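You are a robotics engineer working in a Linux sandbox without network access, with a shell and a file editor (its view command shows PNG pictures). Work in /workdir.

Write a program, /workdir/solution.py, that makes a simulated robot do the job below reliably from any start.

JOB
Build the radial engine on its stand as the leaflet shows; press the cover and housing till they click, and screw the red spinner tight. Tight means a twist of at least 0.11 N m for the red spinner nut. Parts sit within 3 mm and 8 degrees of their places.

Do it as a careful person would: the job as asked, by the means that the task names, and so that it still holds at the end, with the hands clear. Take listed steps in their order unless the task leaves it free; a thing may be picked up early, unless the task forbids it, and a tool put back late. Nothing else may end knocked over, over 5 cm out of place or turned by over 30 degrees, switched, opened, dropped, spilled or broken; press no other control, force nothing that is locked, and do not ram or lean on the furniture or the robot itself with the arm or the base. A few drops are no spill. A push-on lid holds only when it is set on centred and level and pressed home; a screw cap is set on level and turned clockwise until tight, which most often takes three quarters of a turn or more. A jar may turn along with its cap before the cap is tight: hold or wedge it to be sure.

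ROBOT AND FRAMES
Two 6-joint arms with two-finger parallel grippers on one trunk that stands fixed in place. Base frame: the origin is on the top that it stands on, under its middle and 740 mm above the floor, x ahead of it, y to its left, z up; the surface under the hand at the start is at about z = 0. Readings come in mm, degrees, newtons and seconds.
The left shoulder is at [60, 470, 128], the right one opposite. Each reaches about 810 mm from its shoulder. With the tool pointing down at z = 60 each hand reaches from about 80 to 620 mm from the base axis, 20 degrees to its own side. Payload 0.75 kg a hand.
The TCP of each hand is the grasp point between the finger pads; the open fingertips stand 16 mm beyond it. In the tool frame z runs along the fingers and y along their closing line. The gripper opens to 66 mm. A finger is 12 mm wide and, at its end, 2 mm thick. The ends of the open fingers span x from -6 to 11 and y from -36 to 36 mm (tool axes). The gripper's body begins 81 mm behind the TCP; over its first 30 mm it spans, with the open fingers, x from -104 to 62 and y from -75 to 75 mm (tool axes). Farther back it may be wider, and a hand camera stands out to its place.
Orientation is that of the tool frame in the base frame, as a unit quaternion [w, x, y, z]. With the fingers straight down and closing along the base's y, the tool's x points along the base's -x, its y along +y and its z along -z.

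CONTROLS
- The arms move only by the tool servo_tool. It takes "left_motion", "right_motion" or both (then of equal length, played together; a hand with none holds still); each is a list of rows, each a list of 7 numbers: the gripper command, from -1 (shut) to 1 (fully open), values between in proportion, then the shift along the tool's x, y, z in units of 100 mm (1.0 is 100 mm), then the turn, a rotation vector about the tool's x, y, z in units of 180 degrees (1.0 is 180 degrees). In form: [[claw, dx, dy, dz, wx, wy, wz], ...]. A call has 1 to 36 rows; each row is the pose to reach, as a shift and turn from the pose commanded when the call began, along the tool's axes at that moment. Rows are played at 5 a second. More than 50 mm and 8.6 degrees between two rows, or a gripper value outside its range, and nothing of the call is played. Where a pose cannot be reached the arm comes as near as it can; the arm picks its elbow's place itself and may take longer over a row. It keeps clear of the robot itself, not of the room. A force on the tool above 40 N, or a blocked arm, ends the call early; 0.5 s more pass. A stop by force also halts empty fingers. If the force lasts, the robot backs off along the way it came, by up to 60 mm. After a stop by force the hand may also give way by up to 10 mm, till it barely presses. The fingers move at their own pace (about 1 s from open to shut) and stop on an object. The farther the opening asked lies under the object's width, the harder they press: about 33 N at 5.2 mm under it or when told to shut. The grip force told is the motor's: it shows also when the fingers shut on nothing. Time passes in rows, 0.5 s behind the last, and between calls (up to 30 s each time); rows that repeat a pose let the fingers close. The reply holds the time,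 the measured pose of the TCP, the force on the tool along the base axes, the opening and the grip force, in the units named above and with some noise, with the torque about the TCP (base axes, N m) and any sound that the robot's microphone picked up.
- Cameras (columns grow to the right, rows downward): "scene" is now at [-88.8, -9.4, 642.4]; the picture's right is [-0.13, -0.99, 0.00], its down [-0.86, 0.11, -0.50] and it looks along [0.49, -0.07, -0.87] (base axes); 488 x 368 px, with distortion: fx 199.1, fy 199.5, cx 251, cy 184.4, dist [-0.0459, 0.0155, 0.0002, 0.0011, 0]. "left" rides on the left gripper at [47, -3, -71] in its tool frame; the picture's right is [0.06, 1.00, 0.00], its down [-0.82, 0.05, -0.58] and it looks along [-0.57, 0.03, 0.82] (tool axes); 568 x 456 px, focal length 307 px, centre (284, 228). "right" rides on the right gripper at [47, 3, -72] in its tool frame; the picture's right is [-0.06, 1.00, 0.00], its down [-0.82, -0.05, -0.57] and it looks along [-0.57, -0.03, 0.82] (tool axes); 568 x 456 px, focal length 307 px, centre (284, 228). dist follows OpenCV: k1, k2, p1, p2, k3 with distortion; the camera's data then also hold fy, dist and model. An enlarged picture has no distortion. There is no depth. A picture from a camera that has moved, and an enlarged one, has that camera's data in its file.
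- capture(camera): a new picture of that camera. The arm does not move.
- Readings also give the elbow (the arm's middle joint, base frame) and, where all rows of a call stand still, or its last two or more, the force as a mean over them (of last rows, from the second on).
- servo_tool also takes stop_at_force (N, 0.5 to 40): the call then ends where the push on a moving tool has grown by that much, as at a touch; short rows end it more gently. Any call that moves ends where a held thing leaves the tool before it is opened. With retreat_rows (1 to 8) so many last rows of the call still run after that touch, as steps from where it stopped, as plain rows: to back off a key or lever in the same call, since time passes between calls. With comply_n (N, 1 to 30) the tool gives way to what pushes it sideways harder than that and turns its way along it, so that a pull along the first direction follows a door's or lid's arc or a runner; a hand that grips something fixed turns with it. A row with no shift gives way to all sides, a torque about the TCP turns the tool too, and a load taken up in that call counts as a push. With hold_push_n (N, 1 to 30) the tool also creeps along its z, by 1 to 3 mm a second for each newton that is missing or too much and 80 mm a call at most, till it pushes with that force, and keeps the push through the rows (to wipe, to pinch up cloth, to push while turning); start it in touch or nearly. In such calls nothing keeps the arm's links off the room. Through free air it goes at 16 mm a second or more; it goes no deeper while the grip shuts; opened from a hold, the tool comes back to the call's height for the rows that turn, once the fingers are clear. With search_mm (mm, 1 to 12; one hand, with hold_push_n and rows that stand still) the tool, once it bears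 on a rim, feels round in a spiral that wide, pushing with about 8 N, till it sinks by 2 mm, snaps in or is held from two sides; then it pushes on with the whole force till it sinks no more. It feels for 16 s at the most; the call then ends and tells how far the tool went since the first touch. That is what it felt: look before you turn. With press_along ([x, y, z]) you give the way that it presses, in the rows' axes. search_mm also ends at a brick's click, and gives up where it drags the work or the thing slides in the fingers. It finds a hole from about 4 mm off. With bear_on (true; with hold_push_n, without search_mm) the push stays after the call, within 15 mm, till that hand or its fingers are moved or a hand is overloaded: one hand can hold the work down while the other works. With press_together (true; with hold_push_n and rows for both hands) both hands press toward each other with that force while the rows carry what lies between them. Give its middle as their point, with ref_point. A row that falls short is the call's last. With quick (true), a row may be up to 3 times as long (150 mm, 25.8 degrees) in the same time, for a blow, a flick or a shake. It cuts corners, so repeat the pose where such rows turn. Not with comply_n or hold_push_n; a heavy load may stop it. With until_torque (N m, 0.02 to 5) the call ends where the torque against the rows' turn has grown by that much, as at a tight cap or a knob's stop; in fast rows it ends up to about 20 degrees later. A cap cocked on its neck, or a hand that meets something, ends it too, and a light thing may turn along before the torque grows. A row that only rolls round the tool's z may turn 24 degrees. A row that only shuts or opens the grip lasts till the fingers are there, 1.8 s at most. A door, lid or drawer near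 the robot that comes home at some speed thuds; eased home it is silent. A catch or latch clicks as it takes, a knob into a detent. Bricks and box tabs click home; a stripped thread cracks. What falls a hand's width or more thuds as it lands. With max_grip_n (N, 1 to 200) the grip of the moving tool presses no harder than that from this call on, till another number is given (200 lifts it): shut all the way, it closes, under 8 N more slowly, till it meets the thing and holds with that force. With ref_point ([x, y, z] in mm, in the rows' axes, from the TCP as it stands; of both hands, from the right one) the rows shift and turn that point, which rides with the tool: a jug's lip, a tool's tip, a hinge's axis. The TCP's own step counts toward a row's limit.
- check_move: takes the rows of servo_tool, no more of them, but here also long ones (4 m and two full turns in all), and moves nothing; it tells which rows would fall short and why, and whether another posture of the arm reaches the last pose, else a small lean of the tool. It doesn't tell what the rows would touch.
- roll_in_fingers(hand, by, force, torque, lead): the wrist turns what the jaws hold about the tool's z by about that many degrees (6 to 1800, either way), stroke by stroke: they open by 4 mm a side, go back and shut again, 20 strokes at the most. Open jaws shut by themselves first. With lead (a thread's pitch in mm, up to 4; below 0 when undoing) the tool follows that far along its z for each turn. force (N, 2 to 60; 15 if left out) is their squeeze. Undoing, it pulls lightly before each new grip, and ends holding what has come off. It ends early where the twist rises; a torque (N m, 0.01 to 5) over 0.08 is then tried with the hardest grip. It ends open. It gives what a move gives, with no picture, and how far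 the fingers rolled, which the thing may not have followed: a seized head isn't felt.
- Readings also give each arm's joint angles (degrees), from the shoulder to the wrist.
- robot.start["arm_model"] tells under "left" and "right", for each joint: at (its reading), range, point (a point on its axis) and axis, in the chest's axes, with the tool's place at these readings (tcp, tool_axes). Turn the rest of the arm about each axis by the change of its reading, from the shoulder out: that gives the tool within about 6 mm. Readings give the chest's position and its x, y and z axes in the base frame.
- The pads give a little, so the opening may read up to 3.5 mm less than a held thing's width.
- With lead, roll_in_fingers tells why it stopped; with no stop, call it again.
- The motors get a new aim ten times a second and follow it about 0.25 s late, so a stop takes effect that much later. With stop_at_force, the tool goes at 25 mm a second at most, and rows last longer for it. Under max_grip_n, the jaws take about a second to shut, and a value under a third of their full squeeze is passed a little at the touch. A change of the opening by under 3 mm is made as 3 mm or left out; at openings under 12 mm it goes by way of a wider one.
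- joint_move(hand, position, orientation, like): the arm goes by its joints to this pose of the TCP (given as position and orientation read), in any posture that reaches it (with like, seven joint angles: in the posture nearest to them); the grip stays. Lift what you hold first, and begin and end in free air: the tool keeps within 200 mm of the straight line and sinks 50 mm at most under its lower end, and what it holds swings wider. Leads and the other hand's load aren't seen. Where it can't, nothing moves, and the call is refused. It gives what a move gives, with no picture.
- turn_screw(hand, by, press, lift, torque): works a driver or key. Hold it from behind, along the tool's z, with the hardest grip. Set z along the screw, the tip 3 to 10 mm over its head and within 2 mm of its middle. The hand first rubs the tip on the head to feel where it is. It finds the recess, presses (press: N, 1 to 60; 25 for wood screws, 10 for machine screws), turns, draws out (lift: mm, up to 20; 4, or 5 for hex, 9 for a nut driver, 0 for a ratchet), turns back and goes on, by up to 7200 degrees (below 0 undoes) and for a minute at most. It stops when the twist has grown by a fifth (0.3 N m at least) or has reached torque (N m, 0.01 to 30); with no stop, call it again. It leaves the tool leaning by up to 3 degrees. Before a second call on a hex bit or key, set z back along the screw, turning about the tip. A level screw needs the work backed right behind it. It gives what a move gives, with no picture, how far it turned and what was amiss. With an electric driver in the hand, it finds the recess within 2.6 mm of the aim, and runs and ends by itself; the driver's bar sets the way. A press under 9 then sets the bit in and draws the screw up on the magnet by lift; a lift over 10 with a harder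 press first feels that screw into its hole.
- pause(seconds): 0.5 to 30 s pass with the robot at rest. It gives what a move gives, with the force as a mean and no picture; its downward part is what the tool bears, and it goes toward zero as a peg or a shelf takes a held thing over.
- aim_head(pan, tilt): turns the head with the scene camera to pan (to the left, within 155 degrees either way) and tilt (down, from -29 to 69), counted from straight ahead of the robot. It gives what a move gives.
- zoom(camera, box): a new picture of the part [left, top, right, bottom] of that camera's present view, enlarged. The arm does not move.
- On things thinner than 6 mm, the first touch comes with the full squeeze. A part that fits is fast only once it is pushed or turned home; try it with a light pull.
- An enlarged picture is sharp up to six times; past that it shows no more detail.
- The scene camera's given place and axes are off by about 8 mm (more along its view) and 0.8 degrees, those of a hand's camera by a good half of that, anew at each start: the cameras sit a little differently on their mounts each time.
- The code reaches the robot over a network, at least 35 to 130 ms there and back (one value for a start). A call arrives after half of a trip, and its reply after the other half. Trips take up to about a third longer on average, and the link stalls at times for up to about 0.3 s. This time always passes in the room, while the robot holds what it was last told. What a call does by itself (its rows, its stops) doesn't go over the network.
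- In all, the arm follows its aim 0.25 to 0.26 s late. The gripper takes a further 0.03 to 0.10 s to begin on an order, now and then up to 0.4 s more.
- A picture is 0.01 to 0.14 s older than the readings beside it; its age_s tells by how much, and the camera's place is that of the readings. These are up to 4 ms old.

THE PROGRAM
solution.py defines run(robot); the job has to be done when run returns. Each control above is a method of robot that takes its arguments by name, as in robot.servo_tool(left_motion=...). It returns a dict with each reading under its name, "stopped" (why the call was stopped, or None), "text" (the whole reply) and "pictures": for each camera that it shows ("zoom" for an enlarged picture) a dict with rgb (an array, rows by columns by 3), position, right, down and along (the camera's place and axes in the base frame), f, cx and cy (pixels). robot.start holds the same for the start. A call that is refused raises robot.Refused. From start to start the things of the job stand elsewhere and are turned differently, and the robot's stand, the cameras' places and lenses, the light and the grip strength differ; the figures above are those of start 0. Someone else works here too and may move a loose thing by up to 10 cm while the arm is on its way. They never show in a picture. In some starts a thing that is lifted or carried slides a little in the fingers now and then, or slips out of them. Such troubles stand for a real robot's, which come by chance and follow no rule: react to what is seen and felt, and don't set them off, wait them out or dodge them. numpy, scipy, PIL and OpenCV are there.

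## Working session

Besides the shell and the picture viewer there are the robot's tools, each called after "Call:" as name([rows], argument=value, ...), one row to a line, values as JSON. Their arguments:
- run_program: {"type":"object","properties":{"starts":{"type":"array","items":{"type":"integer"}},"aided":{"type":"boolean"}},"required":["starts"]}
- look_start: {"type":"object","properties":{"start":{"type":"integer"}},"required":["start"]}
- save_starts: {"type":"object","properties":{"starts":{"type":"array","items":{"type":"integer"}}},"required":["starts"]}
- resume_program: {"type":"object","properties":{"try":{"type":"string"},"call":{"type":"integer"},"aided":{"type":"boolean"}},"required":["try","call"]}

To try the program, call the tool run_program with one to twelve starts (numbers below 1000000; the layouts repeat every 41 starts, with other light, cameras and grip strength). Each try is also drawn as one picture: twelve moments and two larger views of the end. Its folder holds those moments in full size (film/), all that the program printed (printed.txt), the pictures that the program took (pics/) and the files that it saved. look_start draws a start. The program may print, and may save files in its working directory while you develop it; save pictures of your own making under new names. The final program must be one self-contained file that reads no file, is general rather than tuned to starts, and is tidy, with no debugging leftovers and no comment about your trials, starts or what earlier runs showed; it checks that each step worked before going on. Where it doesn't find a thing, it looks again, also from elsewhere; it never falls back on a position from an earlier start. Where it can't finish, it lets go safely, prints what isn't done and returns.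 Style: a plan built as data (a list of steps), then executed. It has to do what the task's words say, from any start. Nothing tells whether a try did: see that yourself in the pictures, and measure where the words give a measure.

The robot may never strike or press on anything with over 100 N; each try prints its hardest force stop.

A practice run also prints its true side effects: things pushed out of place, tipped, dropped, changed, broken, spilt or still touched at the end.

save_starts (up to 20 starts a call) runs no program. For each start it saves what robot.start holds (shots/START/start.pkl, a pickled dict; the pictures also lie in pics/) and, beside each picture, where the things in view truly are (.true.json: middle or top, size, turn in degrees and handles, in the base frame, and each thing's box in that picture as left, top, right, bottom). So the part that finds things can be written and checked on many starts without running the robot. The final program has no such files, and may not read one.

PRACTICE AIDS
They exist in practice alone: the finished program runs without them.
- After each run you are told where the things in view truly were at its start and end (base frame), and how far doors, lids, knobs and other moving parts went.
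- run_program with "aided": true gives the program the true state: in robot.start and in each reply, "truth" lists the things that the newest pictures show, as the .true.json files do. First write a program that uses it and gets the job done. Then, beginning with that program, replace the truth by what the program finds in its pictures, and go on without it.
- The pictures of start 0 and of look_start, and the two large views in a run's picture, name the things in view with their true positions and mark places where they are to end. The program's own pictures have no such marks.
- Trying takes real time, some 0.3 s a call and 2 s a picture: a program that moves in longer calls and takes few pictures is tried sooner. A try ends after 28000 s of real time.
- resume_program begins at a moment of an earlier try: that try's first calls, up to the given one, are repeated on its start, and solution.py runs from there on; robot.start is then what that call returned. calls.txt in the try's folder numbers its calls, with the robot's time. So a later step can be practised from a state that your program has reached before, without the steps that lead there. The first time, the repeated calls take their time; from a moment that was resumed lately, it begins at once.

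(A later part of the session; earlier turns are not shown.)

View /workdir/m.png

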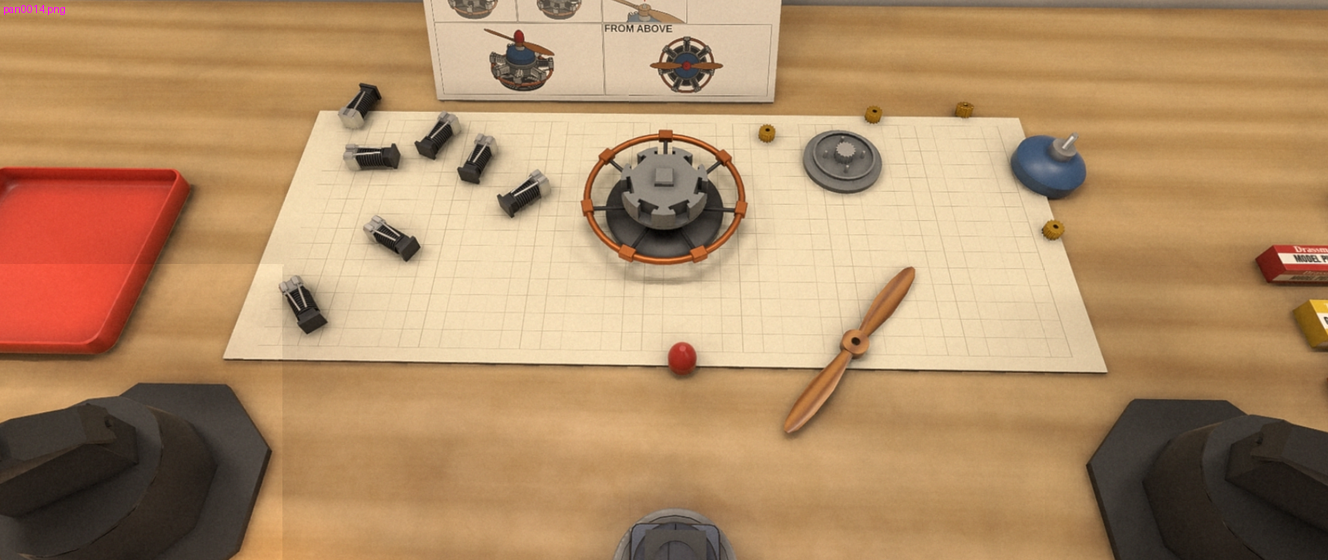

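Call:
run_program(starts=[41,42,44,45,46,47,48,49,50,51,52,53], aided=true)

```text
start 41: the program ran to its end; ended at 22 s after 40 calls; force stops 0; side effects: none; picture: runs/033_start41/film.png
truly, at the start (base frame, mm): finned cylinder middle [412.0, 372.0, 18.0], turned -38.0 degrees; finned cylinder middle [519.0, 304.0, 17.0], turned 137.0 degrees; finned cylinder middle [423.0, 230.0, 18.0], turned 6.0 degrees; finned cylinder middle [315.0, 415.0, 18.0], turned -14.0 degrees; finned cylinder middle [310.0, 301.0, 18.0], turned -84.0 degrees; finned cylinder middle [320.0, 209.0, 18.0], turned 93.0 degrees; finned cylinder middle [225.0, 386.0, 18.0], turned -36.0 degrees; planet gear middle [331.0, -182.0, 12.0], turned -91.0 degrees; planet gear middle [477.0, -252.0, 12.0], turned -108.0 degrees; wooden propeller middle [171.0, -311.0, 9.0], turned -166.0 degrees; crankcase cover middle [434.0, -141.0, 18.0], turned -2.0 degrees; blue gear housing middle [482.0, -351.0, 37.0], turned 112.0 degrees; red spinner nut middle [256.0, -90.0, 21.0], turned 94.0 degrees; engine stand middle [372.0, 15.0, 40.0], turned -90.0 degrees; cream work board middle [355.0, 15.0, 3.0], turned -90.0 degrees; radial engine leaflet middle [630.0, 15.0, 133.0], turned -90.0 degrees
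truly, at the end (base frame, mm): finned cylinder middle [412.0, 372.0, 18.0], turned -38.0 degrees; finned cylinder middle [519.0, 304.0, 17.0], turned 137.0 degrees; finned cylinder middle [423.0, 230.0, 18.0], turned 6.0 degrees; finned cylinder middle [315.0, 415.0, 18.0], turned -14.0 degrees; finned cylinder middle [310.0, 301.0, 18.0], turned -84.0 degrees; finned cylinder middle [320.0, 209.0, 18.0], turned 93.0 degrees; finned cylinder middle [225.0, 386.0, 18.0], turned -36.0 degrees; planet gear middle [331.0, -182.0, 12.0], turned -91.0 degrees; planet gear middle [477.0, -252.0, 12.0], turned -108.0 degrees; planet gear middle [319.0, -429.0, 7.0], turned 159.0 degrees; planet gear middle [404.0, -396.0, 12.0], turned -107.0 degrees; wooden propeller middle [171.0, -311.0, 9.0], turned -166.0 degrees; crankcase cover middle [434.0, -141.0, 18.0], turned -2.0 degrees; blue gear housing middle [482.0, -351.0, 37.0], turned 112.0 degrees; red spinner nut middle [256.0, -90.0, 21.0], turned 94.0 degrees; grass pack middle [241.0, -655.0, 12.0], turned -91.0 degrees
[6] Trouble: -6.045000000000016 is not a number from 0 to 488.
[6] failed: find the stand and the parts
[8] Trouble: -6.045000000000016 is not a number from 0 to 488.
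[8] failed: recover
[10] Trouble: -6.045000000000016 is not a number from 0 to 488.
[10] failed: find the stand and the parts
[12] Trouble: -6.045000000000016 is not a number from 0 to 488.
[12] failed: recover
[14] Trouble: -6.045000000000016 is not a number from 0 to 488.
[14] failed: find the stand and the parts
[16] Trouble: -6.045000000000016 is not a number from 0 to 488.
[16] failed: recover
[18] Trouble: -6.045000000000016 is not a number from 0 to 488.
[18] failed: find the stand and the parts
[20] Trouble: -6.045000000000016 is not a number from 0 to 488.
[20] failed: recover
[22] Trouble: -6.045000000000016 is not a number from 0 to 488.
[22] failed: find the stand and the parts
[24] Trouble: -6.045000000000016 is not a number from 0 to 488.
[24] failed: recover
[26] Trouble: -6.045000000000016 is not a number from 0 to 488.
[26] failed: find the stand and the parts
[28] Trouble: -6.045000000000016 is not a number from 0 to 488.
[28] failed: recover
[28] Not done: find the stand and the parts; calibrate the right arm; calibrate the left arm; fit cylinder 1; fit cylinder 2; fit cylinder 3; fit cylinder 4; fit cylinder 5; fit cylinder 6; fit cylinder 7; set the cover on; press the cover till it clicks; fit gear 1; fit gear 2; fit gear 3; fit gear 4; set the housing on; press the housing till it clicks; put the propeller on; start the spinner on its thread; screw the spinner tight; make sure that both catches still hold; set the propeller straight; take the hands away
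[28] end t 22.3 real 28

start 42: the program ran to its end; ended at 11 s after 14 calls; force stops 0; side effects: none; picture: runs/033_start42/film.png
truly, at the start (base frame, mm): finned cylinder middle [472.0, 289.0, 18.0], turned 92.0 degrees; finned cylinder middle [421.0, 304.0, 18.0], turned -54.0 degrees; finned cylinder middle [491.0, 121.0, 18.0], turned 111.0 degrees; finned cylinder middle [509.0, 403.0, 17.0], turned 176.0 degrees; finned cylinder middle [390.0, 388.0, 18.0], turned 76.0 degrees; finned cylinder middle [398.0, 163.0, 18.0], turned 144.0 degrees; finned cylinder middle [198.0, 255.0, 18.0], turned -84.0 degrees; planet gear middle [363.0, -116.0, 12.0], turned -69.0 degrees; planet gear middle [410.0, -427.0, 7.0], turned -31.0 degrees; planet gear middle [484.0, -253.0, 12.0], turned 129.0 degrees; planet gear middle [368.0, -412.0, 12.0], turned -74.0 degrees; wooden propeller middle [219.0, -228.0, 12.0], turned -41.0 degrees; crankcase cover middle [464.0, -156.0, 18.0], turned 84.0 degrees; blue gear housing middle [502.0, -362.0, 37.0], turned 135.0 degrees; red spinner nut middle [219.0, 72.0, 21.0], turned -23.0 degrees; engine stand middle [372.0, 15.0, 40.0], turned -90.0 degrees
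truly, at the end (base frame, mm): finned cylinder middle [472.0, 289.0, 18.0], turned 92.0 degrees; finned cylinder middle [421.0, 304.0, 18.0], turned -54.0 degrees; finned cylinder middle [491.0, 121.0, 18.0], turned 111.0 degrees; finned cylinder middle [509.0, 403.0, 17.0], turned 176.0 degrees; finned cylinder middle [390.0, 388.0, 18.0], turned 76.0 degrees; finned cylinder middle [398.0, 163.0, 18.0], turned 144.0 degrees; finned cylinder middle [198.0, 255.0, 18.0], turned -84.0 degrees; planet gear middle [363.0, -116.0, 12.0], turned -69.0 degrees; planet gear middle [410.0, -427.0, 7.0], turned -31.0 degrees; planet gear middle [484.0, -253.0, 12.0], turned 129.0 degrees; planet gear middle [368.0, -412.0, 12.0], turned -74.0 degrees; wooden propeller middle [219.0, -228.0, 12.0], turned -41.0 degrees; crankcase cover middle [464.0, -156.0, 18.0], turned 84.0 degrees; blue gear housing middle [502.0, -362.0, 37.0], turned 135.0 degrees; red spinner nut middle [219.0, 72.0, 21.0], turned -23.0 degrees; grass pack middle [241.0, -655.0, 12.0], turned -91.0 degrees
[14] end t 10.3 real 16

start 44: the program ran to its end; ended at 21 s after 40 calls; force stops 0; side effects: none; picture: runs/033_start44/film.png
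truly, at the start (base frame, mm): finned cylinder middle [330.0, 456.0, 16.0], turned -57.0 degrees; finned cylinder middle [462.0, 324.0, 18.0], turned -105.0 degrees; finned cylinder middle [354.0, 238.0, 18.0], turned 157.0 degrees; finned cylinder middle [473.0, 448.0, 17.0], turned 89.0 degrees; finned cylinder middle [528.0, 329.0, 16.0], turned 76.0 degrees; finned cylinder middle [342.0, 149.0, 18.0], turned -123.0 degrees; finned cylinder middle [222.0, 312.0, 18.0], turned 75.0 degrees; planet gear middle [481.0, 54.0, 12.0], turned 84.0 degrees; planet gear middle [525.0, -371.0, 10.0], turned -108.0 degrees; planet gear middle [323.0, -399.0, 12.0], turned 138.0 degrees; planet gear middle [323.0, -243.0, 12.0], turned -125.0 degrees; wooden propeller middle [176.0, -316.0, 7.0], turned -91.0 degrees; crankcase cover middle [420.0, -198.0, 18.0], turned -117.0 degrees; blue gear housing middle [427.0, -344.0, 37.0], turned -101.0 degrees; red spinner nut middle [277.0, 250.0, 21.0], turned -138.0 degrees; putty pack middle [309.0, -655.0, 14.0], turned -90.0 degrees
truly, at the end (base frame, mm): finned cylinder middle [330.0, 456.0, 16.0], turned -57.0 degrees; finned cylinder middle [462.0, 324.0, 18.0], turned -105.0 degrees; finned cylinder middle [354.0, 238.0, 18.0], turned 157.0 degrees; finned cylinder middle [473.0, 448.0, 17.0], turned 89.0 degrees; finned cylinder middle [528.0, 329.0, 16.0], turned 76.0 degrees; finned cylinder middle [342.0, 149.0, 18.0], turned -123.0 degrees; finned cylinder middle [222.0, 312.0, 18.0], turned 75.0 degrees; planet gear middle [481.0, 54.0, 12.0], turned 84.0 degrees; planet gear middle [525.0, -371.0, 10.0], turned -108.0 degrees; planet gear middle [323.0, -399.0, 12.0], turned 138.0 degrees; planet gear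 middle [323.0, -243.0, 12.0], turned -125.0 degrees; wooden propeller middle [176.0, -316.0, 7.0], turned -91.0 degrees; crankcase cover middle [420.0, -198.0, 18.0], turned -117.0 degrees; blue gear housing middle [427.0, -344.0, 37.0], turned -101.0 degrees; red spinner nut middle [277.0, 250.0, 21.0], turned -138.0 degrees; grass pack middle [241.0, -655.0, 12.0], turned -91.0 degrees
[6] Trouble: -20.185000000000002 is not a number from 0 to 488.
[6] failed: find the stand and the parts
[8] Trouble: -20.185000000000002 is not a number from 0 to 488.
[8] failed: recover
[10] Trouble: -20.185000000000002 is not a number from 0 to 488.
[10] failed: find the stand and the parts
[12] Trouble: -20.185000000000002 is not a number from 0 to 488.
[12] failed: recover
[14] Trouble: -20.185000000000002 is not a number from 0 to 488.
[14] failed: find the stand and the parts
[16] Trouble: -20.185000000000002 is not a number from 0 to 488.
[16] failed: recover
[18] Trouble: -20.185000000000002 is not a number from 0 to 488.
[18] failed: find the stand and the parts
[20] Trouble: -20.185000000000002 is not a number from 0 to 488.
[20] failed: recover
[22] Trouble: -20.185000000000002 is not a number from 0 to 488.
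[22] failed: find the stand and the parts
[24] Trouble: -20.185000000000002 is not a number from 0 to 488.
[24] failed: recover
[26] Trouble: -20.185000000000002 is not a number from 0 to 488.
[26] failed: find the stand and the parts
[28] Trouble: -20.185000000000002 is not a number from 0 to 488.
[28] failed: recover
[28] Not done: find the stand and the parts; calibrate the right arm; calibrate the left arm; fit cylinder 1; fit cylinder 2; fit cylinder 3; fit cylinder 4; fit cylinder 5; fit cylinder 6; fit cylinder 7; set the cover on; press the cover till it clicks; fit gear 1; fit gear 2; fit gear 3; fit gear 4; set the housing on; press the housing till it clicks; put the propeller on; start the spinner on its thread; screw the spinner tight; make sure that both catches still hold; set the propeller straight; take the hands away
[28] end t 21.2 real 26

start 45: the program ran to its end; ended at 26 s after 64 calls; force stops 0; side effects: none; picture: runs/033_start45/film.png
truly, at the start (base frame, mm): finned cylinder middle [538.0, 364.0, 16.0], turned 163.0 degrees; finned cylinder middle [508.0, 436.0, 17.0], turned 108.0 degrees; finned cylinder middle [413.0, 204.0, 18.0], turned -143.0 degrees; finned cylinder middle [382.0, 363.0, 18.0], turned -166.0 degrees; finned cylinder middle [331.0, 286.0, 18.0], turned -18.0 degrees; finned cylinder middle [341.0, 172.0, 18.0], turned 73.0 degrees; finned cylinder middle [243.0, 363.0, 18.0], turned 142.0 degrees; planet gear middle [344.0, -107.0, 12.0], turned -44.0 degrees; planet gear middle [485.0, -283.0, 12.0], turned -131.0 degrees; planet gear middle [381.0, -337.0, 12.0], turned 159.0 degrees; wooden propeller middle [244.0, -371.0, 12.0], turned 84.0 degrees; crankcase cover middle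 [445.0, -190.0, 18.0], turned -90.0 degrees; blue gear housing middle [499.0, -369.0, 37.0], turned -123.0 degrees; red spinner nut middle [213.0, 264.0, 21.0], turned -16.0 degrees; engine stand middle [372.0, 15.0, 40.0], turned -90.0 degrees; cream work board middle [355.0, 15.0, 3.0], turned -90.0 degrees
truly, at the end (base frame, mm): finned cylinder middle [538.0, 364.0, 16.0], turned 163.0 degrees; finned cylinder middle [508.0, 436.0, 17.0], turned 108.0 degrees; finned cylinder middle [413.0, 204.0, 18.0], turned -143.0 degrees; finned cylinder middle [382.0, 363.0, 18.0], turned -166.0 degrees; finned cylinder middle [331.0, 286.0, 18.0], turned -18.0 degrees; finned cylinder middle [341.0, 172.0, 18.0], turned 73.0 degrees; finned cylinder middle [243.0, 363.0, 18.0], turned 142.0 degrees; planet gear middle [344.0, -107.0, 12.0], turned -44.0 degrees; planet gear middle [485.0, -283.0, 12.0], turned -131.0 degrees; planet gear middle [381.0, -337.0, 12.0], turned 159.0 degrees; planet gear middle [343.0, -394.0, 12.0], turned -96.0 degrees; wooden propeller middle [244.0, -371.0, 12.0], turned 84.0 degrees; crankcase cover middle [445.0, -190.0, 18.0], turned -90.0 degrees; blue gear housing middle [499.0, -369.0, 37.0], turned -123.0 degrees; red spinner nut middle [213.0, 264.0, 21.0], turned -16.0 degrees; grass pack middle [241.0, -655.0, 12.0], turned -91.0 degrees
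[8] Trouble: 488.148 is not a number from 0 to 488.
[8] failed: find the stand and the parts
[12] Trouble: 488.148 is not a number from 0 to 488.
[12] failed: recover
[16] Trouble: 488.148 is not a number from 0 to 488.
[16] failed: find the stand and the parts
[20] Trouble: 488.148 is not a number from 0 to 488.
[20] failed: recover
[24] Trouble: 488.148 is not a number from 0 to 488.
[24] failed: find the stand and the parts
[28] Trouble: 488.148 is not a number from 0 to 488.
[28] failed: recover
[32] Trouble: 488.148 is not a number from 0 to 488.
[32] failed: find the stand and the parts
[36] Trouble: 488.148 is not a number from 0 to 488.
[36] failed: recover
[40] Trouble: 488.148 is not a number from 0 to 488.
[40] failed: find the stand and the parts
[44] Trouble: 488.148 is not a number from 0 to 488.
[44] failed: recover
[48] Trouble: 488.148 is not a number from 0 to 488.
[48] failed: find the stand and the parts
[52] Trouble: 488.148 is not a number from 0 to 488.
[52] failed: recover
[52] Not done: find the stand and the parts; calibrate the right arm; calibrate the left arm; fit cylinder 1; fit cylinder 2; fit cylinder 3; fit cylinder 4; fit cylinder 5; fit cylinder 6; fit cylinder 7; set the cover on; press the cover till it clicks; fit gear 1; fit gear 2; fit gear 3; fit gear 4; set the housing on; press the housing till it clicks; put the propeller on; start the spinner on its thread; screw the spinner tight; make sure that both catches still hold; set the propeller straight; take the hands away
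[52] end t 25.3 real 42

start 46: the program ran to its end; ended at 24 s after 64 calls; force stops 0; side effects: none; picture: runs/033_start46/film.png
truly, at the start (base frame, mm): finned cylinder middle [456.0, 349.0, 18.0], turned 71.0 degrees; finned cylinder middle [318.0, 259.0, 18.0], turned -85.0 degrees; finned cylinder middle [483.0, 205.0, 18.0], turned 122.0 degrees; finned cylinder middle [376.0, 274.0, 18.0], turned 112.0 degrees; finned cylinder middle [524.0, 356.0, 17.0], turned -129.0 degrees; finned cylinder middle [415.0, 173.0, 18.0], turned -90.0 degrees; finned cylinder middle [303.0, 415.0, 18.0], turned -24.0 degrees; planet gear middle [379.0, 141.0, 12.0], turned 167.0 degrees; planet gear middle [402.0, -404.0, 12.0], turned -151.0 degrees; planet gear middle [326.0, -255.0, 12.0], turned -136.0 degrees; planet gear middle [448.0, -272.0, 12.0], turned 160.0 degrees; wooden propeller middle [242.0, -64.0, 12.0], turned -85.0 degrees; crankcase cover middle [367.0, -157.0, 18.0], turned -47.0 degrees; blue gear housing middle [481.0, -401.0, 37.0], turned 163.0 degrees; red spinner nut middle [132.0, 72.0, 16.0], turned -69.0 degrees; engine stand middle [372.0, 15.0, 40.0], turned -90.0 degrees
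truly, at the end (base frame, mm): finned cylinder middle [456.0, 349.0, 18.0], turned 71.0 degrees; finned cylinder middle [318.0, 259.0, 18.0], turned -85.0 degrees; finned cylinder middle [483.0, 205.0, 18.0], turned 122.0 degrees; finned cylinder middle [376.0, 274.0, 18.0], turned 112.0 degrees; finned cylinder middle [524.0, 356.0, 17.0], turned -129.0 degrees; finned cylinder middle [415.0, 173.0, 18.0], turned -90.0 degrees; finned cylinder middle [303.0, 415.0, 18.0], turned -24.0 degrees; planet gear middle [379.0, 141.0, 12.0], turned 167.0 degrees; planet gear middle [402.0, -404.0, 12.0], turned -151.0 degrees; planet gear middle [326.0, -255.0, 12.0], turned -136.0 degrees; planet gear middle [448.0, -272.0, 12.0], turned 160.0 degrees; wooden propeller middle [242.0, -64.0, 12.0], turned -85.0 degrees; crankcase cover middle [367.0, -157.0, 18.0], turned -47.0 degrees; blue gear housing middle [481.0, -401.0, 37.0], turned 163.0 degrees; red spinner nut middle [132.0, 72.0, 16.0], turned -69.0 degrees; grass pack middle [241.0, -655.0, 12.0], turned -91.0 degrees
[8] Trouble: 497.642 is not a number from 0 to 488.
[8] failed: find the stand and the parts
[12] Trouble: 497.642 is not a number from 0 to 488.
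[12] failed: recover
[16] Trouble: 497.642 is not a number from 0 to 488.
[16] failed: find the stand and the parts
[20] Trouble: 497.642 is not a number from 0 to 488.
[20] failed: recover
[24] Trouble: 497.642 is not a number from 0 to 488.
[24] failed: find the stand and the parts
[28] Trouble: 497.642 is not a number from 0 to 488.
[28] failed: recover
[32] Trouble: 497.642 is not a number from 0 to 488.
[32] failed: find the stand and the parts
[36] Trouble: 497.642 is not a number from 0 to 488.
[36] failed: recover
[40] Trouble: 497.642 is not a number from 0 to 488.
[40] failed: find the stand and the parts
[44] Trouble: 497.642 is not a number from 0 to 488.
[44] failed: recover
[48] Trouble: 497.642 is not a number from 0 to 488.
[48] failed: find the stand and the parts
[52] Trouble: 497.642 is not a number from 0 to 488.
[52] failed: recover
[52] Not done: find the stand and the parts; calibrate the right arm; calibrate the left arm; fit cylinder 1; fit cylinder 2; fit cylinder 3; fit cylinder 4; fit cylinder 5; fit cylinder 6; fit cylinder 7; set the cover on; press the cover till it clicks; fit gear 1; fit gear 2; fit gear 3; fit gear 4; set the housing on; press the housing till it clicks; put the propeller on; start the spinner on its thread; screw the spinner tight; make sure that both catches still hold; set the propeller straight; take the hands away
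[52] end t 24.1 real 38

start 47: the program ran to its end; ended at 12 s after 14 calls; force stops 0; side effects: none; picture: runs/033_start47/film.png
truly, at the start (base frame, mm): finned cylinder middle [501.0, 333.0, 18.0], turned -122.0 degrees; finned cylinder middle [359.0, 426.0, 18.0], turned -48.0 degrees; finned cylinder middle [463.0, 183.0, 18.0], turned -84.0 degrees; finned cylinder middle [358.0, 298.0, 18.0], turned 119.0 degrees; finned cylinder middle [489.0, 453.0, 16.0], turned 138.0 degrees; finned cylinder middle [394.0, 181.0, 18.0], turned 2.0 degrees; finned cylinder middle [280.0, 429.0, 18.0], turned 101.0 degrees; planet gear middle [485.0, 76.0, 12.0], turned -135.0 degrees; planet gear middle [524.0, -275.0, 10.0], turned -116.0 degrees; planet gear middle [315.0, -301.0, 12.0], turned -63.0 degrees; wooden propeller middle [236.0, -181.0, 12.0], turned 21.0 degrees; crankcase cover middle [440.0, -166.0, 18.0], turned 39.0 degrees; blue gear housing middle [412.0, -311.0, 37.0], turned 149.0 degrees; red spinner nut middle [203.0, 128.0, 21.0], turned 106.0 degrees; engine stand middle [372.0, 15.0, 40.0], turned -90.0 degrees; cream work board middle [355.0, 15.0, 3.0], turned -90.0 degrees
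truly, at the end (base frame, mm): finned cylinder middle [501.0, 333.0, 18.0], turned -122.0 degrees; finned cylinder middle [359.0, 426.0, 18.0], turned -48.0 degrees; finned cylinder middle [463.0, 183.0, 18.0], turned -84.0 degrees; finned cylinder middle [358.0, 298.0, 18.0], turned 119.0 degrees; finned cylinder middle [489.0, 453.0, 16.0], turned 138.0 degrees; finned cylinder middle [394.0, 181.0, 18.0], turned 2.0 degrees; finned cylinder middle [280.0, 429.0, 18.0], turned 101.0 degrees; planet gear middle [485.0, 76.0, 12.0], turned -135.0 degrees; planet gear middle [524.0, -275.0, 10.0], turned -116.0 degrees; planet gear middle [315.0, -301.0, 12.0], turned -63.0 degrees; planet gear middle [463.0, -419.0, 10.0], turned 70.0 degrees; wooden propeller middle [236.0, -181.0, 12.0], turned 21.0 degrees; crankcase cover middle [440.0, -166.0, 18.0], turned 39.0 degrees; blue gear housing middle [412.0, -311.0, 37.0], turned 149.0 degrees; red spinner nut middle [203.0, 128.0, 21.0], turned 106.0 degrees; grass pack middle [241.0, -655.0, 12.0], turned -91.0 degrees
[14] end t 10.4 real 15

start 48: the program ran to its end; ended at 12 s after 14 calls; force stops 0; side effects: none; picture: runs/033_start48/film.png
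truly, at the start (base frame, mm): finned cylinder middle [528.0, 323.0, 16.0], turned 54.0 degrees; finned cylinder middle [501.0, 458.0, 16.0], turned -76.0 degrees; finned cylinder middle [469.0, 151.0, 18.0], turned -33.0 degrees; finned cylinder middle [340.0, 453.0, 16.0], turned 143.0 degrees; finned cylinder middle [423.0, 361.0, 18.0], turned -174.0 degrees; finned cylinder middle [385.0, 159.0, 18.0], turned -108.0 degrees; finned cylinder middle [250.0, 144.0, 18.0], turned 150.0 degrees; planet gear middle [504.0, -48.0, 12.0], turned -136.0 degrees; planet gear middle [389.0, -260.0, 12.0], turned 6.0 degrees; planet gear middle [372.0, -344.0, 12.0], turned 52.0 degrees; planet gear middle [351.0, -398.0, 12.0], turned -172.0 degrees; wooden propeller middle [189.0, -264.0, 12.0], turned 127.0 degrees; crankcase cover middle [445.0, -190.0, 18.0], turned -90.0 degrees; blue gear housing middle [528.0, -327.0, 36.0], turned -117.0 degrees; red spinner nut middle [226.0, 263.0, 21.0], turned -26.0 degrees; engine stand middle [372.0, 15.0, 40.0], turned -90.0 degrees
truly, at the end (base frame, mm): finned cylinder middle [528.0, 323.0, 16.0], turned 54.0 degrees; finned cylinder middle [501.0, 458.0, 16.0], turned -76.0 degrees; finned cylinder middle [469.0, 151.0, 18.0], turned -33.0 degrees; finned cylinder middle [340.0, 453.0, 16.0], turned 143.0 degrees; finned cylinder middle [423.0, 361.0, 18.0], turned -174.0 degrees; finned cylinder middle [385.0, 159.0, 18.0], turned -108.0 degrees; finned cylinder middle [250.0, 144.0, 18.0], turned 150.0 degrees; planet gear middle [504.0, -48.0, 12.0], turned -136.0 degrees; planet gear middle [389.0, -260.0, 12.0], turned 6.0 degrees; planet gear middle [372.0, -344.0, 12.0], turned 52.0 degrees; planet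 gear middle [351.0, -398.0, 12.0], turned -172.0 degrees; wooden propeller middle [189.0, -264.0, 12.0], turned 127.0 degrees; crankcase cover middle [445.0, -190.0, 18.0], turned -90.0 degrees; blue gear housing middle [528.0, -327.0, 36.0], turned -117.0 degrees; red spinner nut middle [226.0, 263.0, 21.0], turned -26.0 degrees; grass pack middle [241.0, -655.0, 12.0], turned -91.0 degrees
[14] end t 10.5 real 18

start 49: the program ran to its end; ended at 23 s after 40 calls; force stops 0; side effects: none; picture: runs/033_start49/film.png
truly, at the start (base frame, mm): finned cylinder middle [493.0, 461.0, 16.0], turned -66.0 degrees; finned cylinder middle [315.0, 293.0, 18.0], turned 46.0 degrees; finned cylinder middle [448.0, 171.0, 18.0], turned 22.0 degrees; finned cylinder middle [354.0, 420.0, 18.0], turned 25.0 degrees; finned cylinder middle [583.0, 383.0, 13.0], turned -134.0 degrees; finned cylinder middle [497.0, 109.0, 18.0], turned -91.0 degrees; finned cylinder middle [70.0, 174.0, 13.0], turned -131.0 degrees; planet gear middle [330.0, 172.0, 12.0], turned 17.0 degrees; planet gear middle [359.0, -384.0, 12.0], turned -154.0 degrees; planet gear middle [533.0, -244.0, 7.0], turned 73.0 degrees; planet gear middle [312.0, -349.0, 12.0], turned 124.0 degrees; wooden propeller middle [197.0, -212.0, 12.0], turned -58.0 degrees; crankcase cover middle [430.0, -205.0, 18.0], turned -179.0 degrees; blue gear housing middle [455.0, -404.0, 37.0], turned -131.0 degrees; red spinner nut middle [249.0, 105.0, 21.0], turned -154.0 degrees; engine stand middle [372.0, 15.0, 40.0], turned -90.0 degrees
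truly, at the end (base frame, mm): finned cylinder middle [493.0, 461.0, 16.0], turned -66.0 degrees; finned cylinder middle [315.0, 293.0, 18.0], turned 46.0 degrees; finned cylinder middle [448.0, 171.0, 18.0], turned 22.0 degrees; finned cylinder middle [354.0, 420.0, 18.0], turned 25.0 degrees; finned cylinder middle [583.0, 383.0, 13.0], turned -134.0 degrees; finned cylinder middle [497.0, 109.0, 18.0], turned -91.0 degrees; finned cylinder middle [70.0, 174.0, 13.0], turned -131.0 degrees; planet gear middle [330.0, 172.0, 12.0], turned 17.0 degrees; planet gear middle [359.0, -384.0, 12.0], turned -154.0 degrees; planet gear middle [533.0, -244.0, 7.0], turned 73.0 degrees; planet gear middle [312.0, -349.0, 12.0], turned 124.0 degrees; wooden propeller middle [197.0, -212.0, 12.0], turned -58.0 degrees; crankcase cover middle [430.0, -205.0, 18.0], turned -179.0 degrees; blue gear housing middle [455.0, -404.0, 37.0], turned -131.0 degrees; red spinner nut middle [249.0, 105.0, 21.0], turned -154.0 degrees; putty pack middle [309.0, -655.0, 14.0], turned -90.0 degrees
[6] Trouble: -0.38900000000001 is not a number from 0 to 488.
[6] failed: find the stand and the parts
[8] Trouble: -0.38900000000001 is not a number from 0 to 488.
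[8] failed: recover
[10] Trouble: -0.38900000000001 is not a number from 0 to 488.
[10] failed: find the stand and the parts
[12] Trouble: -0.38900000000001 is not a number from 0 to 488.
[12] failed: recover
[14] Trouble: -0.38900000000001 is not a number from 0 to 488.
[14] failed: find the stand and the parts
[16] Trouble: -0.38900000000001 is not a number from 0 to 488.
[16] failed: recover
[18] Trouble: -0.38900000000001 is not a number from 0 to 488.
[18] failed: find the stand and the parts
[20] Trouble: -0.38900000000001 is not a number from 0 to 488.
[20] failed: recover
[22] Trouble: -0.38900000000001 is not a number from 0 to 488.
[22] failed: find the stand and the parts
[24] Trouble: -0.38900000000001 is not a number from 0 to 488.
[24] failed: recover
[26] Trouble: -0.38900000000001 is not a number from 0 to 488.
[26] failed: find the stand and the parts
[28] Trouble: -0.38900000000001 is not a number from 0 to 488.
[28] failed: recover
[28] Not done: find the stand and the parts; calibrate the right arm; calibrate the left arm; fit cylinder 1; fit cylinder 2; fit cylinder 3; fit cylinder 4; fit cylinder 5; fit cylinder 6; fit cylinder 7; set the cover on; press the cover till it clicks; fit gear 1; fit gear 2; fit gear 3; fit gear 4; set the housing on; press the housing till it clicks; put the propeller on; start the spinner on its thread; screw the spinner tight; make sure that both catches still hold; set the propeller straight; take the hands away
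[28] end t 22.7 real 28

start 50: the program ran to its end; ended at 12 s after 14 calls; force stops 0; side effects: none; picture: runs/033_start50/film.png
truly, at the start (base frame, mm): finned cylinder middle [314.0, 447.0, 17.0], turned 137.0 degrees; finned cylinder middle [499.0, 288.0, 18.0], turned 26.0 degrees; finned cylinder middle [453.0, 163.0, 18.0], turned -13.0 degrees; finned cylinder middle [346.0, 366.0, 18.0], turned 125.0 degrees; finned cylinder middle [452.0, 409.0, 18.0], turned -15.0 degrees; finned cylinder middle [452.0, 226.0, 18.0], turned -26.0 degrees; finned cylinder middle [311.0, 210.0, 18.0], turned -148.0 degrees; planet gear middle [336.0, -130.0, 12.0], turned 31.0 degrees; planet gear middle [364.0, -391.0, 12.0], turned 108.0 degrees; planet gear middle [348.0, -264.0, 12.0], turned -90.0 degrees; planet gear middle [396.0, -344.0, 12.0], turned -171.0 degrees; wooden propeller middle [205.0, -229.0, 12.0], turned -23.0 degrees; crankcase cover middle [445.0, -190.0, 18.0], turned -90.0 degrees; blue gear housing middle [503.0, -313.0, 37.0], turned -21.0 degrees; red spinner nut middle [184.0, -42.0, 19.0], turned -153.0 degrees; engine stand middle [372.0, 15.0, 40.0], turned -90.0 degrees
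truly, at the end (base frame, mm): finned cylinder middle [314.0, 447.0, 17.0], turned 137.0 degrees; finned cylinder middle [499.0, 288.0, 18.0], turned 26.0 degrees; finned cylinder middle [453.0, 163.0, 18.0], turned -13.0 degrees; finned cylinder middle [346.0, 366.0, 18.0], turned 125.0 degrees; finned cylinder middle [452.0, 409.0, 18.0], turned -15.0 degrees; finned cylinder middle [452.0, 226.0, 18.0], turned -26.0 degrees; finned cylinder middle [311.0, 210.0, 18.0], turned -148.0 degrees; planet gear middle [336.0, -130.0, 12.0], turned 31.0 degrees; planet gear middle [364.0, -391.0, 12.0], turned 108.0 degrees; planet gear middle [348.0, -264.0, 12.0], turned -90.0 degrees; planet gear middle [396.0, -344.0, 12.0], turned -171.0 degrees; wooden propeller middle [205.0, -229.0, 12.0], turned -23.0 degrees; crankcase cover middle [445.0, -190.0, 18.0], turned -90.0 degrees; blue gear housing middle [503.0, -313.0, 37.0], turned -21.0 degrees; red spinner nut middle [184.0, -42.0, 19.0], turned -153.0 degrees; grass pack middle [241.0, -655.0, 12.0], turned -91.0 degrees
[14] end t 10.8 real 16

start 51: the program ran to its end; ended at 11 s after 14 calls; force stops 0; side effects: none; picture: runs/033_start51/film.png
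truly, at the start (base frame, mm): finned cylinder middle [465.0, 292.0, 18.0], turned 180.0 degrees; finned cylinder middle [504.0, 421.0, 18.0], turned -43.0 degrees; finned cylinder middle [496.0, 206.0, 18.0], turned 93.0 degrees; finned cylinder middle [428.0, 383.0, 18.0], turned 139.0 degrees; finned cylinder middle [326.0, 243.0, 18.0], turned -115.0 degrees; finned cylinder middle [402.0, 180.0, 18.0], turned 74.0 degrees; finned cylinder middle [199.0, 148.0, 18.0], turned -151.0 degrees; planet gear middle [460.0, -109.0, 12.0], turned 86.0 degrees; planet gear middle [312.0, -402.0, 12.0], turned 112.0 degrees; planet gear middle [452.0, -401.0, 12.0], turned 127.0 degrees; planet gear middle [527.0, -262.0, 9.0], turned -157.0 degrees; wooden propeller middle [227.0, -374.0, 12.0], turned -107.0 degrees; crankcase cover middle [445.0, -190.0, 18.0], turned -90.0 degrees; blue gear housing middle [340.0, -239.0, 37.0], turned 86.0 degrees; red spinner nut middle [225.0, 383.0, 21.0], turned 86.0 degrees; engine stand middle [372.0, 15.0, 40.0], turned -90.0 degrees
truly, at the end (base frame, mm): finned cylinder middle [465.0, 292.0, 18.0], turned 180.0 degrees; finned cylinder middle [504.0, 421.0, 18.0], turned -43.0 degrees; finned cylinder middle [496.0, 206.0, 18.0], turned 93.0 degrees; finned cylinder middle [428.0, 383.0, 18.0], turned 139.0 degrees; finned cylinder middle [326.0, 243.0, 18.0], turned -115.0 degrees; finned cylinder middle [402.0, 180.0, 18.0], turned 74.0 degrees; finned cylinder middle [199.0, 148.0, 18.0], turned -151.0 degrees; planet gear middle [460.0, -109.0, 12.0], turned 86.0 degrees; planet gear middle [312.0, -402.0, 12.0], turned 112.0 degrees; planet gear middle [452.0, -401.0, 12.0], turned 127.0 degrees; planet gear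 middle [527.0, -262.0, 9.0], turned -157.0 degrees; wooden propeller middle [227.0, -374.0, 12.0], turned -107.0 degrees; crankcase cover middle [445.0, -190.0, 18.0], turned -90.0 degrees; blue gear housing middle [340.0, -239.0, 37.0], turned 86.0 degrees; red spinner nut middle [225.0, 383.0, 21.0], turned 86.0 degrees; grass pack middle [241.0, -655.0, 12.0], turned -91.0 degrees
[14] end t 10.3 real 16

start 52: the program ran to its end; ended at 10 s after 14 calls; force stops 0; side effects: none; picture: runs/033_start52/film.png
truly, at the start (base frame, mm): finned cylinder middle [517.0, 438.0, 17.0], turned -90.0 degrees; finned cylinder middle [312.0, 269.0, 18.0], turned 54.0 degrees; finned cylinder middle [327.0, 189.0, 18.0], turned -107.0 degrees; finned cylinder middle [462.0, 297.0, 18.0], turned -39.0 degrees; finned cylinder middle [454.0, 423.0, 18.0], turned 111.0 degrees; finned cylinder middle [395.0, 199.0, 18.0], turned -169.0 degrees; finned cylinder middle [236.0, 237.0, 18.0], turned 135.0 degrees; planet gear middle [326.0, -160.0, 12.0], turned -46.0 degrees; planet gear middle [519.0, -341.0, 12.0], turned 62.0 degrees; planet gear middle [339.0, -404.0, 12.0], turned 43.0 degrees; planet gear middle [532.0, -301.0, 7.0], turned -71.0 degrees; wooden propeller middle [180.0, -21.0, 10.0], turned -67.0 degrees; crankcase cover middle [439.0, -210.0, 18.0], turned 22.0 degrees; blue gear housing middle [429.0, -422.0, 36.0], turned -9.0 degrees; red spinner nut middle [236.0, 457.0, 18.0], turned -75.0 degrees; engine stand middle [372.0, 15.0, 40.0], turned -90.0 degrees
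truly, at the end (base frame, mm): finned cylinder middle [517.0, 438.0, 17.0], turned -90.0 degrees; finned cylinder middle [312.0, 269.0, 18.0], turned 54.0 degrees; finned cylinder middle [327.0, 189.0, 18.0], turned -107.0 degrees; finned cylinder middle [462.0, 297.0, 18.0], turned -39.0 degrees; finned cylinder middle [454.0, 423.0, 18.0], turned 111.0 degrees; finned cylinder middle [395.0, 199.0, 18.0], turned -169.0 degrees; finned cylinder middle [236.0, 237.0, 18.0], turned 135.0 degrees; planet gear middle [326.0, -160.0, 12.0], turned -46.0 degrees; planet gear middle [519.0, -341.0, 12.0], turned 62.0 degrees; planet gear middle [339.0, -404.0, 12.0], turned 43.0 degrees; planet gear middle [532.0, -301.0, 7.0], turned -71.0 degrees; wooden propeller middle [180.0, -21.0, 10.0], turned -67.0 degrees; crankcase cover middle [439.0, -210.0, 18.0], turned 22.0 degrees; blue gear housing middle [429.0, -422.0, 36.0], turned -9.0 degrees; red spinner nut middle [236.0, 457.0, 18.0], turned -75.0 degrees; grass pack middle [241.0, -655.0, 12.0], turned -91.0 degrees
[14] end t 9.5 real 15

start 53: the program ran to its end; ended at 22 s after 40 calls; force stops 0; side effects: none; picture: runs/033_start53/film.png
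truly, at the start (base frame, mm): finned cylinder middle [442.0, 267.0, 18.0], turned -16.0 degrees; finned cylinder middle [504.0, 378.0, 18.0], turned -173.0 degrees; finned cylinder middle [457.0, 159.0, 18.0], turned -60.0 degrees; finned cylinder middle [324.0, 457.0, 13.0], turned 2.0 degrees; finned cylinder middle [404.0, 331.0, 18.0], turned 18.0 degrees; finned cylinder middle [330.0, 212.0, 18.0], turned -136.0 degrees; finned cylinder middle [243.0, 91.0, 18.0], turned -103.0 degrees; planet gear middle [317.0, -118.0, 12.0], turned 44.0 degrees; planet gear middle [360.0, -378.0, 12.0], turned 38.0 degrees; planet gear middle [415.0, -422.0, 9.0], turned 69.0 degrees; planet gear middle [417.0, -382.0, 12.0], turned -83.0 degrees; wooden propeller middle [197.0, -255.0, 12.0], turned -116.0 degrees; crankcase cover middle [463.0, -149.0, 18.0], turned 78.0 degrees; blue gear housing middle [429.0, -272.0, 37.0], turned -104.0 degrees; red spinner nut middle [230.0, -59.0, 21.0], turned 25.0 degrees; engine stand middle [372.0, 15.0, 40.0], turned -90.0 degrees
truly, at the end (base frame, mm): finned cylinder middle [442.0, 267.0, 18.0], turned -16.0 degrees; finned cylinder middle [504.0, 378.0, 18.0], turned -173.0 degrees; finned cylinder middle [457.0, 159.0, 18.0], turned -60.0 degrees; finned cylinder middle [324.0, 457.0, 13.0], turned 2.0 degrees; finned cylinder middle [404.0, 331.0, 18.0], turned 18.0 degrees; finned cylinder middle [330.0, 212.0, 18.0], turned -136.0 degrees; finned cylinder middle [243.0, 91.0, 18.0], turned -103.0 degrees; planet gear middle [317.0, -118.0, 12.0], turned 44.0 degrees; planet gear middle [360.0, -378.0, 12.0], turned 38.0 degrees; planet gear middle [415.0, -422.0, 9.0], turned 69.0 degrees; planet gear middle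 [417.0, -382.0, 12.0], turned -83.0 degrees; wooden propeller middle [197.0, -255.0, 12.0], turned -116.0 degrees; crankcase cover middle [463.0, -149.0, 18.0], turned 78.0 degrees; blue gear housing middle [429.0, -272.0, 37.0], turned -104.0 degrees; red spinner nut middle [230.0, -59.0, 21.0], turned 25.0 degrees; putty pack middle [309.0, -655.0, 14.0], turned -90.0 degrees
[6] Trouble: -19.882000000000005 is not a number from 0 to 488.
[6] failed: find the stand and the parts
[8] Trouble: -19.882000000000005 is not a number from 0 to 488.
[8] failed: recover
[10] Trouble: -19.882000000000005 is not a number from 0 to 488.
[10] failed: find the stand and the parts
[12] Trouble: -19.882000000000005 is not a number from 0 to 488.
[12] failed: recover
[14] Trouble: -19.882000000000005 is not a number from 0 to 488.
[14] failed: find the stand and the parts
[16] Trouble: -19.882000000000005 is not a number from 0 to 488.
[16] failed: recover
[18] Trouble: -19.882000000000005 is not a number from 0 to 488.
[18] failed: find the stand and the parts
[20] Trouble: -19.882000000000005 is not a number from 0 to 488.
[20] failed: recover
[22] Trouble: -19.882000000000005 is not a number from 0 to 488.
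[22] failed: find the stand and the parts
[24] Trouble: -19.882000000000005 is not a number from 0 to 488.
[24] failed: recover
[26] Trouble: -19.882000000000005 is not a number from 0 to 488.
[26] failed: find the stand and the parts
[28] Trouble: -19.882000000000005 is not a number from 0 to 488.
[28] failed: recover
[28] Not done: find the stand and the parts; calibrate the right arm; calibrate the left arm; fit cylinder 1; fit cylinder 2; fit cylinder 3; fit cylinder 4; fit cylinder 5; fit cylinder 6; fit cylinder 7; set the cover on; press the cover till it clicks; fit gear 1; fit gear 2; fit gear 3; fit gear 4; set the housing on; press the housing till it clicks; put the propeller on; start the spinner on its thread; screw the spinner tight; make sure that both catches still hold; set the propeller straight; take the hands away
[28] end t 22.2 real 28
```

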